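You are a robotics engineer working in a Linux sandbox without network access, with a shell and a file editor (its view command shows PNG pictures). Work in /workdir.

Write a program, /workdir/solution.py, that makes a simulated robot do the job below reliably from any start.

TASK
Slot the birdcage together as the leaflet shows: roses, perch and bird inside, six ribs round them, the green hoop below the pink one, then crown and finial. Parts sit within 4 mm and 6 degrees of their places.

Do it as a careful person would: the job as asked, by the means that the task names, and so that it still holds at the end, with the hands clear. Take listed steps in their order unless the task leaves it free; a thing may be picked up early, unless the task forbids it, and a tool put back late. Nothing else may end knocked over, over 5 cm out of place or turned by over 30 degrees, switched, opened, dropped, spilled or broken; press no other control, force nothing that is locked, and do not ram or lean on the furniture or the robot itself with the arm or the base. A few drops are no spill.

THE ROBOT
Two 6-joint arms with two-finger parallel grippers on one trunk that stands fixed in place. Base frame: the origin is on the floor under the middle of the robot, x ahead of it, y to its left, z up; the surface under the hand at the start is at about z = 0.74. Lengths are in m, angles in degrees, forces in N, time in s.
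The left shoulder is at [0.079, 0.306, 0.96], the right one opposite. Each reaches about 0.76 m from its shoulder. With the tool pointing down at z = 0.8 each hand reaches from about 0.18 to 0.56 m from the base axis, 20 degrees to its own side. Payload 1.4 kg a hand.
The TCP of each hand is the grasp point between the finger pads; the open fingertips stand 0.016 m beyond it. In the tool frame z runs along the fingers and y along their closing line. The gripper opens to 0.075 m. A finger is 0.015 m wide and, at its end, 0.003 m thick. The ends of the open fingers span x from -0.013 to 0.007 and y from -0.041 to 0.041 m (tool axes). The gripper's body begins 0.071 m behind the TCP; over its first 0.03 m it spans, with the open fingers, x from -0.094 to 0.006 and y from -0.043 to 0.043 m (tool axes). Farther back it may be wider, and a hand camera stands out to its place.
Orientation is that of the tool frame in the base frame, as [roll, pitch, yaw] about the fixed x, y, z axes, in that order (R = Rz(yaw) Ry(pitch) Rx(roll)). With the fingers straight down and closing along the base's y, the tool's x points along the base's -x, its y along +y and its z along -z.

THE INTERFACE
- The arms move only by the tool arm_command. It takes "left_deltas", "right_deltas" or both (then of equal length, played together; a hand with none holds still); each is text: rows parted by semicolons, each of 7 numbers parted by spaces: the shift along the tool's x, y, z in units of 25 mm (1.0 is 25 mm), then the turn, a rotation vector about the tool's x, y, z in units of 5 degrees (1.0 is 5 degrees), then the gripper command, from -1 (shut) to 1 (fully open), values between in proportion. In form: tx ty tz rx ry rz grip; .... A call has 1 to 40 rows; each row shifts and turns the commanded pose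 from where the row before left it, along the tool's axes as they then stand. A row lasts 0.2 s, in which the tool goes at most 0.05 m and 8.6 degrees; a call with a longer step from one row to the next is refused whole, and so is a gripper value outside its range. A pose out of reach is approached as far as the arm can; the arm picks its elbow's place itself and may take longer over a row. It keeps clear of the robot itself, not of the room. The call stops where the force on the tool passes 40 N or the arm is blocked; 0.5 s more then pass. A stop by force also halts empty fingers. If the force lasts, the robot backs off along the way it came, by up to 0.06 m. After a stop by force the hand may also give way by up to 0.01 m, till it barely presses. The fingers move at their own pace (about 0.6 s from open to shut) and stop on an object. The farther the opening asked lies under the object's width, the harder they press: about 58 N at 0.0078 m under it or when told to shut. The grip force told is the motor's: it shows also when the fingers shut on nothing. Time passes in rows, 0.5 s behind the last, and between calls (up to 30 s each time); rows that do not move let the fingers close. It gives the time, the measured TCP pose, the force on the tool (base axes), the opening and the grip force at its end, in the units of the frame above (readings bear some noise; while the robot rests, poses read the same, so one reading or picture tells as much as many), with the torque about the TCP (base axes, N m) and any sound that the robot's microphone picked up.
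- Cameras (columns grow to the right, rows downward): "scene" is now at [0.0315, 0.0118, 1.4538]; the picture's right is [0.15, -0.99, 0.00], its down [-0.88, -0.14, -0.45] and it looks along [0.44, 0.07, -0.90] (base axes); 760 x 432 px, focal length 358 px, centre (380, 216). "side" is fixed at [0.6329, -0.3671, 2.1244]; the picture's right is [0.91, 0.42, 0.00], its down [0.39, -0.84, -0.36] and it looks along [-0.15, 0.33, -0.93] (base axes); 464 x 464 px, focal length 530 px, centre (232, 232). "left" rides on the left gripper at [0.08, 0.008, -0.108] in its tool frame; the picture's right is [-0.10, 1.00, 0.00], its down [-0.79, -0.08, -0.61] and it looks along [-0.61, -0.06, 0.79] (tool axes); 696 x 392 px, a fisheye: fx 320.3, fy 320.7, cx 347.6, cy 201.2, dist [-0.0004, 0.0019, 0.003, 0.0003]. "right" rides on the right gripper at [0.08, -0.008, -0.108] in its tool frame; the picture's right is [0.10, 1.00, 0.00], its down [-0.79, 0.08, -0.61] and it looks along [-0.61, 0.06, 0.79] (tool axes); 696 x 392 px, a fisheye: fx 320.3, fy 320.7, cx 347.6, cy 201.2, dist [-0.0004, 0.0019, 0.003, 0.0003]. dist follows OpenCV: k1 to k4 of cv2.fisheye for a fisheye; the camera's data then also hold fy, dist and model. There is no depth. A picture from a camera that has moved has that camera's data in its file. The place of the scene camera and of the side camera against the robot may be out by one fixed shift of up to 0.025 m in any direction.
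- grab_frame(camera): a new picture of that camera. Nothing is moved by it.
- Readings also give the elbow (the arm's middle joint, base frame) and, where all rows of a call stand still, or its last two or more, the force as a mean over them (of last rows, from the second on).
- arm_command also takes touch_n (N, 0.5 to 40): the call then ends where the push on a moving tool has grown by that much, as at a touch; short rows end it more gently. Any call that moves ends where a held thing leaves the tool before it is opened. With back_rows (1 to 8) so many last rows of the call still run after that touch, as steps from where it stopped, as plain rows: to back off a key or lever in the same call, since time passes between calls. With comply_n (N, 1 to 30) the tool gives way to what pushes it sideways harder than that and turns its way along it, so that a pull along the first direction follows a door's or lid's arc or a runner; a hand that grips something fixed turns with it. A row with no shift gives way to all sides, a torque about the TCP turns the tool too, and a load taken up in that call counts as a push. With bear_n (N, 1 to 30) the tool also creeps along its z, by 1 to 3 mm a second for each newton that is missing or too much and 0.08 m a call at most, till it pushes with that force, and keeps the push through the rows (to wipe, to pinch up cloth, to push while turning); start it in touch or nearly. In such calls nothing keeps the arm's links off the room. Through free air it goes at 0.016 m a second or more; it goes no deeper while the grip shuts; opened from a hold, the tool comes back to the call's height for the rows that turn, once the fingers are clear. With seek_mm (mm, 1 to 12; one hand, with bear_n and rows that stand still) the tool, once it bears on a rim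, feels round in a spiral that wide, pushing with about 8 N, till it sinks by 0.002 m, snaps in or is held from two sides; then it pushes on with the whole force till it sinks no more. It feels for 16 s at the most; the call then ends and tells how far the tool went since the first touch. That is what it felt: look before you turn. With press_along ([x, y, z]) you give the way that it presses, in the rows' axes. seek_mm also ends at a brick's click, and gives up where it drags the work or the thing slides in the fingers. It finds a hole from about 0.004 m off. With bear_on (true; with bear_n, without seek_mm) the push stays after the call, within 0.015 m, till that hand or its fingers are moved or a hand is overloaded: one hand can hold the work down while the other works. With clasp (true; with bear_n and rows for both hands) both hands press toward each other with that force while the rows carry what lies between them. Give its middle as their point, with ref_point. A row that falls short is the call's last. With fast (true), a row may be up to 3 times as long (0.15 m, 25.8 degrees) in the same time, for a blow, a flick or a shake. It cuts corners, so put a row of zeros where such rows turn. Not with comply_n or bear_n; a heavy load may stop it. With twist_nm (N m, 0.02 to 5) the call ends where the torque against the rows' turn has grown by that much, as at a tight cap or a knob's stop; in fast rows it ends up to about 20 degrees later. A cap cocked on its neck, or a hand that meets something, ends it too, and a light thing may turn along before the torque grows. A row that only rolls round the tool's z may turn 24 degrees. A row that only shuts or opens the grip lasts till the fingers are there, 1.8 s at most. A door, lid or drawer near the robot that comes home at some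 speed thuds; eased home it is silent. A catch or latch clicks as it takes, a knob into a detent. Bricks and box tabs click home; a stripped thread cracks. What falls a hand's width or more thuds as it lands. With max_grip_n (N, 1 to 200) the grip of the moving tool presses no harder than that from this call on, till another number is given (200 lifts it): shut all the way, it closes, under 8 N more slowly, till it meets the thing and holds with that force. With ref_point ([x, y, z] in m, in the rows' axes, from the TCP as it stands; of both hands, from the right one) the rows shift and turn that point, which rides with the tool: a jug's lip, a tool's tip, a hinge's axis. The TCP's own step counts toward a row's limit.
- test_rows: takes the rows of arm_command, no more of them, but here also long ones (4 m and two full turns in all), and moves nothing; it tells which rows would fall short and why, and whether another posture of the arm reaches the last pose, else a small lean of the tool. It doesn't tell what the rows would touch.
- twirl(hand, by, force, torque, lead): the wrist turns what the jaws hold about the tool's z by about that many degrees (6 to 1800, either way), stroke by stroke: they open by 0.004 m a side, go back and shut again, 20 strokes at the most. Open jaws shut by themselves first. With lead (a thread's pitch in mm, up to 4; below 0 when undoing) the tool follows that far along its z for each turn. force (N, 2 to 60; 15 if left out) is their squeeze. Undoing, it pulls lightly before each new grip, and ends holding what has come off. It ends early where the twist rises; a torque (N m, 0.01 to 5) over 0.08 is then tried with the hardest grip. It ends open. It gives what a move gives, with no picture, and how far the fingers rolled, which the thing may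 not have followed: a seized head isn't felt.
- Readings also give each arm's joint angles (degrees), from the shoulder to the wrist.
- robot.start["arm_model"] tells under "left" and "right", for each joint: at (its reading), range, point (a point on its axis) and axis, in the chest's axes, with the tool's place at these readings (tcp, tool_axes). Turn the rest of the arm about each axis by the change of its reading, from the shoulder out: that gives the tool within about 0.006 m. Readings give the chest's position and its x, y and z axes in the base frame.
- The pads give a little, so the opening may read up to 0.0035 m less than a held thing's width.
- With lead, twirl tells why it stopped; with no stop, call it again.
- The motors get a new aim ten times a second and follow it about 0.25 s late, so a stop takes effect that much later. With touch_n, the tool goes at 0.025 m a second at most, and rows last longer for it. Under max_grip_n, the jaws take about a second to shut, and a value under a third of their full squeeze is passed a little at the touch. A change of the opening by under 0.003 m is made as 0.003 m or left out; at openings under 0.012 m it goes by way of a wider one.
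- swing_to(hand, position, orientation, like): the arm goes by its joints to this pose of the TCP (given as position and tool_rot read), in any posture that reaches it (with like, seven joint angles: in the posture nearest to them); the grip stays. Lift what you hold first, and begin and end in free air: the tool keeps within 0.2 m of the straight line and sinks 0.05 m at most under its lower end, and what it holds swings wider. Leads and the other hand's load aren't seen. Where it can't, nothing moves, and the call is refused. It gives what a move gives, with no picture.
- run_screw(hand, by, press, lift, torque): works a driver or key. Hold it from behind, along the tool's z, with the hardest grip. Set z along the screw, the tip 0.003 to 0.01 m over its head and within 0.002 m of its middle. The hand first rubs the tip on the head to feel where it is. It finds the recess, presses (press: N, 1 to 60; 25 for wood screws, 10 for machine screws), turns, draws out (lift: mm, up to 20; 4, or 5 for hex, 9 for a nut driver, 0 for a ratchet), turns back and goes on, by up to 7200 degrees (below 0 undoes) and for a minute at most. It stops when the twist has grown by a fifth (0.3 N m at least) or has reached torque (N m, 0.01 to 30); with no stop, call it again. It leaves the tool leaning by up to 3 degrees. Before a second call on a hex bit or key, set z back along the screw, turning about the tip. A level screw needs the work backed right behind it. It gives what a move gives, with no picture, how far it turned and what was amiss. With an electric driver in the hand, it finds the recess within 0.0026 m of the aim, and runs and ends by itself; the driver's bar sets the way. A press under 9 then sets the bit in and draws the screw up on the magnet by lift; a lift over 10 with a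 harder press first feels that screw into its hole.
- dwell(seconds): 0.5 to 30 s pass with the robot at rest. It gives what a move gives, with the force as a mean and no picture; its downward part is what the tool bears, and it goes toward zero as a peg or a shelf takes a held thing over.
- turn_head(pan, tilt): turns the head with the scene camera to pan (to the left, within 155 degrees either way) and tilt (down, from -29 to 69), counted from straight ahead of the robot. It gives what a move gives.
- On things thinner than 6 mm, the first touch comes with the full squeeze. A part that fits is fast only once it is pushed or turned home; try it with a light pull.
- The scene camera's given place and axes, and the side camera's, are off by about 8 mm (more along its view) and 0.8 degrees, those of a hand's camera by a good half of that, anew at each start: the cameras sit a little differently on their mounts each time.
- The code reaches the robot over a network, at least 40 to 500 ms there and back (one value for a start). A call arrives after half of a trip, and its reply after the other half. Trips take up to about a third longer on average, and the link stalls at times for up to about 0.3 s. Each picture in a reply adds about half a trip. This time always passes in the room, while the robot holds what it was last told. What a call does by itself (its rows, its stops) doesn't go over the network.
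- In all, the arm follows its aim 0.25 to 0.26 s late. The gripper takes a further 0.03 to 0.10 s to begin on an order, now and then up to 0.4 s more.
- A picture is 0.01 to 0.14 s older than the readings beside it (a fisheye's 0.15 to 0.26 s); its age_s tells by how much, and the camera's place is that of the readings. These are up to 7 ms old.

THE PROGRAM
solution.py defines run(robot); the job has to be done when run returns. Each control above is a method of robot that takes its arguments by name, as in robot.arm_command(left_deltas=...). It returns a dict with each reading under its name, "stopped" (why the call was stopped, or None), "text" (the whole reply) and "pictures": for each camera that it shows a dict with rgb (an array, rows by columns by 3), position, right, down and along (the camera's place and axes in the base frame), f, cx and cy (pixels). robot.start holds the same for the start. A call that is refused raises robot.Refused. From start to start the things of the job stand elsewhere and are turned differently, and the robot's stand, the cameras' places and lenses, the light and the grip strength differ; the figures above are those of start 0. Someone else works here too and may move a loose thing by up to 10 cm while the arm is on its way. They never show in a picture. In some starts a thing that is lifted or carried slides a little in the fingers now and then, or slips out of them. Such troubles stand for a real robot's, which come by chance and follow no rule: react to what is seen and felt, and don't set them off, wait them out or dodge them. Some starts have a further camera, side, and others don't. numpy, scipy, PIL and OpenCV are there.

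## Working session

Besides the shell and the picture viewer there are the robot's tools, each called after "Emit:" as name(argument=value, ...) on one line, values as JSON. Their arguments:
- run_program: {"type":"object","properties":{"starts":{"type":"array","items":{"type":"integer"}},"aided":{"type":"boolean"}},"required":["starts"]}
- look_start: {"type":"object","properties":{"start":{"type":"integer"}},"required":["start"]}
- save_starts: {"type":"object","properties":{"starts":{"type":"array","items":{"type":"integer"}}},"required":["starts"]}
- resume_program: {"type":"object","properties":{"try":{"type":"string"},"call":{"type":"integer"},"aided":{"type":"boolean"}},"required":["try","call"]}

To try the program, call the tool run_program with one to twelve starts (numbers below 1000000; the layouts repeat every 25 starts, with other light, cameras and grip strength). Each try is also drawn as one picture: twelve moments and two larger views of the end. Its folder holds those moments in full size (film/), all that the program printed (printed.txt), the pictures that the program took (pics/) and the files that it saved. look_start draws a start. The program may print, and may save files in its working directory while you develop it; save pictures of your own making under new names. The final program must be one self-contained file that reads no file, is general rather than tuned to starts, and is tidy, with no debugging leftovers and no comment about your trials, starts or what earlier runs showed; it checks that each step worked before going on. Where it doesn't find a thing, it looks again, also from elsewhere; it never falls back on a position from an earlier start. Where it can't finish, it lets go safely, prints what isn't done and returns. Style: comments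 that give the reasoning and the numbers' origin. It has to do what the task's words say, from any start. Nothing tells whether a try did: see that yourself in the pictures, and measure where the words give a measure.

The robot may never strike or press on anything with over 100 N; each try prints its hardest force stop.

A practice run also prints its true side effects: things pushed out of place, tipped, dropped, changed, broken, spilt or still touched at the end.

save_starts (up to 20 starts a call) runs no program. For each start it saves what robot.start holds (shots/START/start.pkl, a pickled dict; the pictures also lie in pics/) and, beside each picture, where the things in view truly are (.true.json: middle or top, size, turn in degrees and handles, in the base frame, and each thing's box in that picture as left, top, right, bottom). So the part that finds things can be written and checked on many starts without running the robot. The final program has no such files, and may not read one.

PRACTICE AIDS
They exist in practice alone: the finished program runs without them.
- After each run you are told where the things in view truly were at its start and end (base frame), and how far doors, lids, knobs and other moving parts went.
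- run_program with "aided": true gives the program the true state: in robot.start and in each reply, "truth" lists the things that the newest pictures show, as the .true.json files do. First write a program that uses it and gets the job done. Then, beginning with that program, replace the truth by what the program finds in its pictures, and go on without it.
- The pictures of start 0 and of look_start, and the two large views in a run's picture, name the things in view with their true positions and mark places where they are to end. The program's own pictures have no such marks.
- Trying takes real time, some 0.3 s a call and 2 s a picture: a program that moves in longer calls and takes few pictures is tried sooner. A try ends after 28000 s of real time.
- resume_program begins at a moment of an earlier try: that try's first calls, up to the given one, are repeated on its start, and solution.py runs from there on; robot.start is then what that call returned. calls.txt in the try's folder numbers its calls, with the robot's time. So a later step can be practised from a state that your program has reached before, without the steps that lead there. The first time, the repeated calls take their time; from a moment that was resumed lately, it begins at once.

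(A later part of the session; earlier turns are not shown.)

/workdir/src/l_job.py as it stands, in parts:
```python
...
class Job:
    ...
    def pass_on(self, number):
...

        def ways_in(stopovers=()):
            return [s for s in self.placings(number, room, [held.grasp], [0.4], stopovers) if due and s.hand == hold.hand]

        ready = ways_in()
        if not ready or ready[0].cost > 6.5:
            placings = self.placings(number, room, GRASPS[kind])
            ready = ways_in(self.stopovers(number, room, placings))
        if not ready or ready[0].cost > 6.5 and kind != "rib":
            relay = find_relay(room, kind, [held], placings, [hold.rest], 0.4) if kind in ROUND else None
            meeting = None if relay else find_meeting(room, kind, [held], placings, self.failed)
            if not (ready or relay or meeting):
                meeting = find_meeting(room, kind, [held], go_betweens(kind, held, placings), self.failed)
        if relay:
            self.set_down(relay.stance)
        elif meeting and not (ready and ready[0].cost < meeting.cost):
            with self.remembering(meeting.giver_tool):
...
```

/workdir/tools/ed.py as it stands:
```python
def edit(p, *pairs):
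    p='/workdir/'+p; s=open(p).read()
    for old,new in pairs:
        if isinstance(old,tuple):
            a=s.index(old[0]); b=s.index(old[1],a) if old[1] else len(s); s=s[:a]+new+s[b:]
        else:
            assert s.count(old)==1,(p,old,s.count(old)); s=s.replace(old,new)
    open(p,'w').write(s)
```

```bash
cd /workdir && export OMP_NUM_THREADS=1 OPENBLAS_NUM_THREADS=1; cat > /tmp/e6.py <<'E'
exec(open('/workdir/tools/ed.py').read())
edit('src/l_job.py',('''ready[0].cost > 6.5 and kind != "rib":''','''ready[0].cost > (9 if kind == "rib" else 6.5):'''))
E
python /tmp/e6.py; cat tools/t48.py; (python tools/t46.py 1 4 7 9 > /tmp/d1.txt 2>&1 &  python tools/t46.py 10 12 13 15 > /tmp/d2.txt 2>&1; wait) ; cut -c1-230 /tmp/d1.txt /tmp/d2.txt | grep -E "bird|DONE|green|Trying|meet|WATCH|HALF|Error|w14.*in.*PICK|c[6-9]\.. PICK"
```

```text
# smoke test: replays the pictures of a run into the present code. usage: t48.py RUN state...
exec(open('/workdir/tools/t46.py').read().split("class NoError")[0])
import traceback
os.chdir('/tmp')
_d=open('/workdir/dev.py').read(); exec(_d[_d.index('def restore'):_d.index('_init=Job')])
run_=sys.argv[1]
class Replay(Bot):
    def __init__(s): s.n=s.rows=0; s.trace=[]; s.clock=0; s.block=dict.fromkeys(HANDS,0.)
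    def set(s,rd): s.T={h:read_pose(rd,h) for h in HANDS}; s.w={h:rd[h+'_grip_width']*1000 for h in HANDS}
    def grab_frame(s,camera):
        for k in range(s.shots+1,s.shots+6):
            d=load(run_,k)
            if d['cam']==camera: break
        else: raise SystemExit('no shot')
        s.shots=k; s.set(d['read']); J.rig.reply=s.reply(); J.rig.aim={h:J.rig.reading(h) for h in HANDS}; print('shot',k,camera[0],end='; ')
        return dict(pictures={camera:d['pic']})
_co=Job.close_on
def close_on(s,p,st): s.rig.robot.block[st.hand]=st.grasp.width; h=_co(s,p,st); s.rig.robot.block[OTHER[st.hand]]=0; return h
Job.close_on=close_on
_lg=Job.let_go
def let_go(s,st): s.rig.robot.block[st.hand]=0; _lg(s,st)
Job.let_go=let_go
_m=Job.measure
def measure(s,*w):
    r=_m(s,*w); print('measure %.2f'%s.hold.worth,[v.located for v in r],ps(s.hold.part.T)); return r
Job.measure=measure
for n in map(int,sys.argv[2:]):
    R=Replay(); J=restore('%s/state%04d.pkl'%(rundir(run_),n),R) if False else None
    d=pickle.load(open('%s/state%04d.pkl'%(rundir(run_),n),'rb')); d.setdefault('job',{}); d['rig'].setdefault('floor',np.eye(4)); d['job'].setdefault('failed',[]); d['job'].setdefault('audit_due',False)
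    if d['hold']: d['hold'].setdefault('plain',True); d['hold'].setdefault('worth',1.); d['hold'].setdefault('troubles',0)
    pickle.dump(d,open('/tmp/st.pkl','wb')); J=restore('/tmp/st.pkl',R); R.set(J.rig.reply); J.failed=[]
    if J.hold: R.block[J.hold.hand]=J.hold.width
    number=next(k for k in range(15) if not J.filling(k)); print('\n== state',n,number,PLACES[number][0])
    try:
        for _ in range(4):
            if J.filling(number): break
            try: J.pass_on(number) if J.hold else J.fetch(number)
            except Trouble as e: print('TROUBLE',e); J.regain(); break
        if not J.hold: J.audit(); print('audit',[(p.kind,p.amiss) for p in J.parts if p.place is not None])
    except SystemExit as e: print(e)
    except Exception: traceback.print_exc()
1 bird t158/35s: PICK b r w23 @[7,5,18] 14/80/r-1 o41 c3.4 -> meet 10.9 75/100/r-5 l w53 @[0,-2,21] 67/-96/r-9 o71 c4.4 -> in 46/12/r-7 o71 c1.0 
1 rib t220/44s: PICK r r w4 @[1,0,70] 45/0/r-7 o22 c1.1 -> in 45/90/r-7 o22 c7.1 PICK r l w4 @[1,0,96] 75/-90/r-10 o22 c1.2 -> in 75/30/r-10 o22 c4.9 [RRT 4 126 1s] 
1 green  t468/96s: PICK g r w14 @[-95,0,5] 40/0/r-6 o32 c2.5 -> in 40/0/r-6 o32 c1.2 
1 DONE 15/15 clock 597 calls 252 rows 1981 pics 190 cpu 115
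4 bird t111/19s: PICK b l w22 @[-4,0,17] 45/-70/r-7 o40 c1.8 -> in 45/-70/r-7 o40 c2.6 
4 rib t138/26s: PICK r r w4 @[1,0,45] 60/0/r-9 o22 c1.1 [RRT 3 62 0s] -> in 60/90/r-9 o22 c6.9 PICK r l w4 @[1,0,96] 75/-90/r-10 o22 c1.3 [RRT None None 7s] [HALF] -> in 75/30/r-10 o22 c4.4 [RRT 3 128 0s] 
4 green  t383/88s: PICK g r w14 @[-95,0,4] 45/0/r-7 o32 c2.2 -> in 45/0/r-7 o32 c1.0 
4 DONE 15/15 clock 496 calls 223 rows 1589 pics 178 cpu 107
7 bird t161/30s: PICK b r w53 @[1,3,18] 30/54/r-5 o71 c3.7 -> meet 7.0 75/60/r-5 l w22 @[-4,0,18] 63/-94/r7 o40 c2.1 -> in 30/-70/r-5 o40 c1.7 
7 green  t474/90s: PICK g r w14 @[-96,0,8] 35/0/r-6 o32 c2.7 -> in 35/0/r-6 o32 c2.0 
7 DONE 15/15 clock 604 calls 251 rows 2018 pics 190 cpu 114
9 bird t151/25s: PICK b l w53 @[0,4,19] 6/-105/r-1 o71 c3.4 -> meet 5.9 75/-40/r-5 r w22 @[1,0,14] 53/102/r7 o40 c1.9 -> in 15/110/r-3 o40 c1.9 
9 rib t271/45s: PICK r r w4 @[1,0,70] 45/0/r-7 o22 c1.1 -> in 45/90/r-7 o22 c6.0 PICK r r w14 @[1,-1,73] 60/0/r-9 o32 c1.9 -> in 60/60/r-9 o32 c1.5 
9 green  t450/81s: PICK g r w14 @[-96,0,8] 35/0/r-6 o32 c2.7 -> in 35/0/r-6 o32 c2.0 
9 DONE 15/15 clock 584 calls 244 rows 1948 pics 186 cpu 100
10 bird t131/25s: PICK b l w53 @[0,5,23] 15/-7/r-3 o71 c3.5 -> meet 7.1 55/-120/r0 r w22 @[1,0,14] 59/-5/r6 o40 c2.2 -> in 30/110/r-5 o40 c2.2 
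10 rib t183/36s: PICK r r w4 @[1,0,70] 45/0/r-7 o22 c1.1 -> in 45/90/r-7 o22 c7.1 PICK r l w4 @[1,0,96] 75/-90/r-10 o22 c1.2 -> in 75/30/r-10 o22 c4.9 [RRT 4 126 1s] 
10 green  t434/90s: PICK g r w14 @[-95,0,5] 40/0/r-6 o32 c2.5 -> in 40/0/r-6 o32 c1.2 
10 DONE 15/15 clock 592 calls 244 rows 1984 pics 186 cpu 114
12 bird t133/28s: PICK b r w53 @[0,4,19] 15/-63/r-3 o71 c3.4 -> meet 7.5 75/40/r-5 l w22 @[-3,0,14] 55/-101/r7 o40 c1.9 -> in 30/-70/r-5 o40 c1.9 
12 green  t448/92s: PICK g r w14 @[-96,0,8] 35/0/r-6 o32 c2.7 -> in 35/0/r-6 o32 c2.0 
12 DONE 15/15 clock 567 calls 241 rows 1874 pics 186 cpu 113
13 bird t140/25s: PICK b l w53 @[0,4,19] 15/26/r-3 o71 c3.4 -> meet 6.2 75/-40/r-5 r w22 @[1,0,14] 53/102/r7 o40 c2.2 -> in 15/110/r-3 o40 c2.2 
13 rib t196/36s: PICK r r w4 @[1,0,70] 45/0/r-7 o22 c1.1 -> in 45/90/r-7 o22 c7.1 PICK r r w4 @[-5,0,95] 15/-90/r-3 o22 c2.9 [RRT 3 210 1s] -> in 15/30/r-3 o22 c3.2 [RRT 3 141 1s] 
13 rib t262/52s: PICK r r w4 @[1,0,70] 45/0/r-7 o22 c1.1 [RRT 3 72 0s] -> in 45/90/r-7 o22 c6.0 PICK r r w14 @[1,-1,73] 60/0/r-9 o32 c1.8 -> in 60/60/r-9 o32 c1.5 
13 green  t447/92s: PICK g r w14 @[-95,0,5] 40/0/r-6 o32 c2.5 -> in 40/0/r-6 o32 c1.2 
13 DONE 15/15 clock 577 calls 243 rows 1917 pics 186 cpu 117
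15 bird t135/25s: PICK b r w23 @[8,-5,20] 18/-68/r1 o41 c3.8 -> in 73/18/r-5 o41 c2.7 
15 rib t171/35s: PICK r l w4 @[3,0,74] 75/0/r-10 o22 c1.9 -> meet 6.5 75/-80/r-10 r w4 @[-8,0,120] 45/100/r-7 o22 c2.7 -> in 45/30/r-7 o22 c1.7 
15 rib t215/43s: PICK r r w4 @[1,0,45] 60/0/r-9 o22 c1.1 -> in 60/90/r-9 o22 c6.1 PICK r r w14 @[1,-1,73] 60/0/r-9 o32 c1.8 -> in 60/60/r-9 o32 c1.5 
15 green  t400/79s: PICK g r w14 @[-95,0,4] 45/0/r-7 o32 c2.3 -> in 45/0/r-7 o32 c1.0 
15 DONE 15/15 clock 506 calls 226 rows 1630 pics 176 cpu 98
```

```bash
cd /workdir && cp -r src src_v5 && wc -l src/*.py && cat exp.py && cat build.py
```

```text
   100 src/a_geom.py
    70 src/b_view.py
    83 src/c_board.py
   130 src/d_arm.py
   173 src/e_shapes.py
   258 src/f_fit.py
   199 src/g_room.py
   180 src/h_rig.py
   188 src/i_grasps.py
   175 src/j_find.py
   211 src/k_plan.py
   742 src/l_job.py
  2509 total
PATIENCE=1300
_run=run
def run(robot):
    if robot.start['clock']>0:
        J=restore(open('/workdir/resume.txt').read().strip(),robot); J.assemble(); J.finish()
    else: _run(robot)
"""build.py [dev]: solution.py = the src files in order; with dev, the recorder is appended."""
import glob,sys
text=''.join(open(f).read().rstrip('\n')+'\n\n\n' for f in sorted(glob.glob('/workdir/src/*.py'))).rstrip('\n')+'\n'
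if 'dev' in sys.argv:
    dev=open('/workdir/dev.py').read(); dev=dev[dev.index('cv2.setNumThreads'):]
    text='import os\nos.environ["OMP_NUM_THREADS"]="1"; os.environ["OPENBLAS_NUM_THREADS"]="1"\n'+text+'\n\nimport pickle,time,sys,traceback\n'+dev+'\n'+open('/workdir/exp.py').read()+'''
_inner=run
def run(robot):
    try: _inner(Recorder(robot))
    except Exception:
        log(traceback.format_exc()); raise
'''
open('/workdir/solution.py','w').write(text); compile(text,'solution.py','exec'); print(text.count('\n'),'lines')
```

```bash
cd /workdir && export OMP_NUM_THREADS=1 OPENBLAS_NUM_THREADS=1 && cat tools/t48.py && time timeout 500 python tools/t48.py 15s39 5 110 2>&1 | tail -40
```

```text
# smoke test: replays the pictures of a run into the present code. usage: t48.py RUN state...
exec(open('/workdir/tools/t46.py').read().split("class NoError")[0])
import traceback
os.chdir('/tmp')
_d=open('/workdir/dev.py').read(); exec(_d[_d.index('def restore'):_d.index('_init=Job')])
run_=sys.argv[1]
class Replay(Bot):
    def __init__(s): s.n=s.rows=0; s.trace=[]; s.clock=0; s.block=dict.fromkeys(HANDS,0.)
    def set(s,rd): s.T={h:read_pose(rd,h) for h in HANDS}; s.w={h:rd[h+'_grip_width']*1000 for h in HANDS}
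    def grab_frame(s,camera):
        for k in range(s.shots+1,s.shots+6):
            d=load(run_,k)
            if d['cam']==camera: break
        else: raise SystemExit('no shot')
        s.shots=k; s.set(d['read']); J.rig.reply=s.reply(); J.rig.aim={h:J.rig.reading(h) for h in HANDS}; print('shot',k,camera[0],end='; ')
        return dict(pictures={camera:d['pic']})
_co=Job.close_on
def close_on(s,p,st): s.rig.robot.block[st.hand]=st.grasp.width; h=_co(s,p,st); s.rig.robot.block[OTHER[st.hand]]=0; return h
Job.close_on=close_on
_lg=Job.let_go
def let_go(s,st): s.rig.robot.block[st.hand]=0; _lg(s,st)
Job.let_go=let_go
_m=Job.measure
def measure(s,*w):
    r=_m(s,*w); print('measure %.2f'%s.hold.worth,[v.located for v in r],ps(s.hold.part.T)); return r
Job.measure=measure
for n in map(int,sys.argv[2:]):
    R=Replay(); J=restore('%s/state%04d.pkl'%(rundir(run_),n),R) if False else None
    d=pickle.load(open('%s/state%04d.pkl'%(rundir(run_),n),'rb')); d.setdefault('job',{}); d['rig'].setdefault('floor',np.eye(4)); d['job'].setdefault('failed',[]); d['job'].setdefault('audit_due',False)
    if d['hold']: d['hold'].setdefault('plain',True); d['hold'].setdefault('worth',1.); d['hold'].setdefault('troubles',0)
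    pickle.dump(d,open('/tmp/st.pkl','wb')); J=restore('/tmp/st.pkl',R); R.set(J.rig.reply); J.failed=[]
    if J.hold: R.block[J.hold.hand]=J.hold.width
    number=next(k for k in range(15) if not J.filling(k)); print('\n== state',n,number,PLACES[number][0])
    try:
        for _ in range(4):
            if J.filling(number): break
            try: J.pass_on(number) if J.hold else J.fetch(number)
            except Trouble as e: print('TROUBLE',e); J.regain(); break
        if not J.hold: J.audit(); print('audit',[(p.kind,p.amiss) for p in J.parts if p.place is not None])
    except SystemExit as e: print(e)
    except Exception: traceback.print_exc()

== state 5 0 rose
shot 4 r; shot 5 r; measure 0.68 [True] [-173.7  304.    35.8] tilt 4.5 yaw -0.1
shot 6 r; shot 7 l; measure 0.82 [True, True] [14.5 25.9 45. ] tilt 1.4 yaw -30.3
shot 8 r; shot 9 l; measure 0.84 [True, True] [14.3 26.5 35.6] tilt 1.3 yaw -30.1
shot 10 r; shot 11 l; measure 0.71 [True, True] [14.  24.6 25.2] tilt 1.5 yaw -30.5
shot 12 r; shot 13 l; shot 17 l; shot 18 r; audit [('rose', False)]

== state 110 4 bird
shot 48 r; shot 49 r; measure 1.00 [True] [-173.9  -84.3   48.7] tilt 111.7 yaw -125.2
shot 50 r; shot 51 l; measure 1.00 [True, True] [ -0.7  33.  123.8] tilt 119.4 yaw -76.0
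TROUBLE it can't be made out how the bird lies in the fingers
shot 53 l; shot 54 r; audit [('rose', False), ('rose', False), ('rose', False), ('perch', False)]
real	0m52.692s
user	0m50.048s
sys	0m1.410s
```

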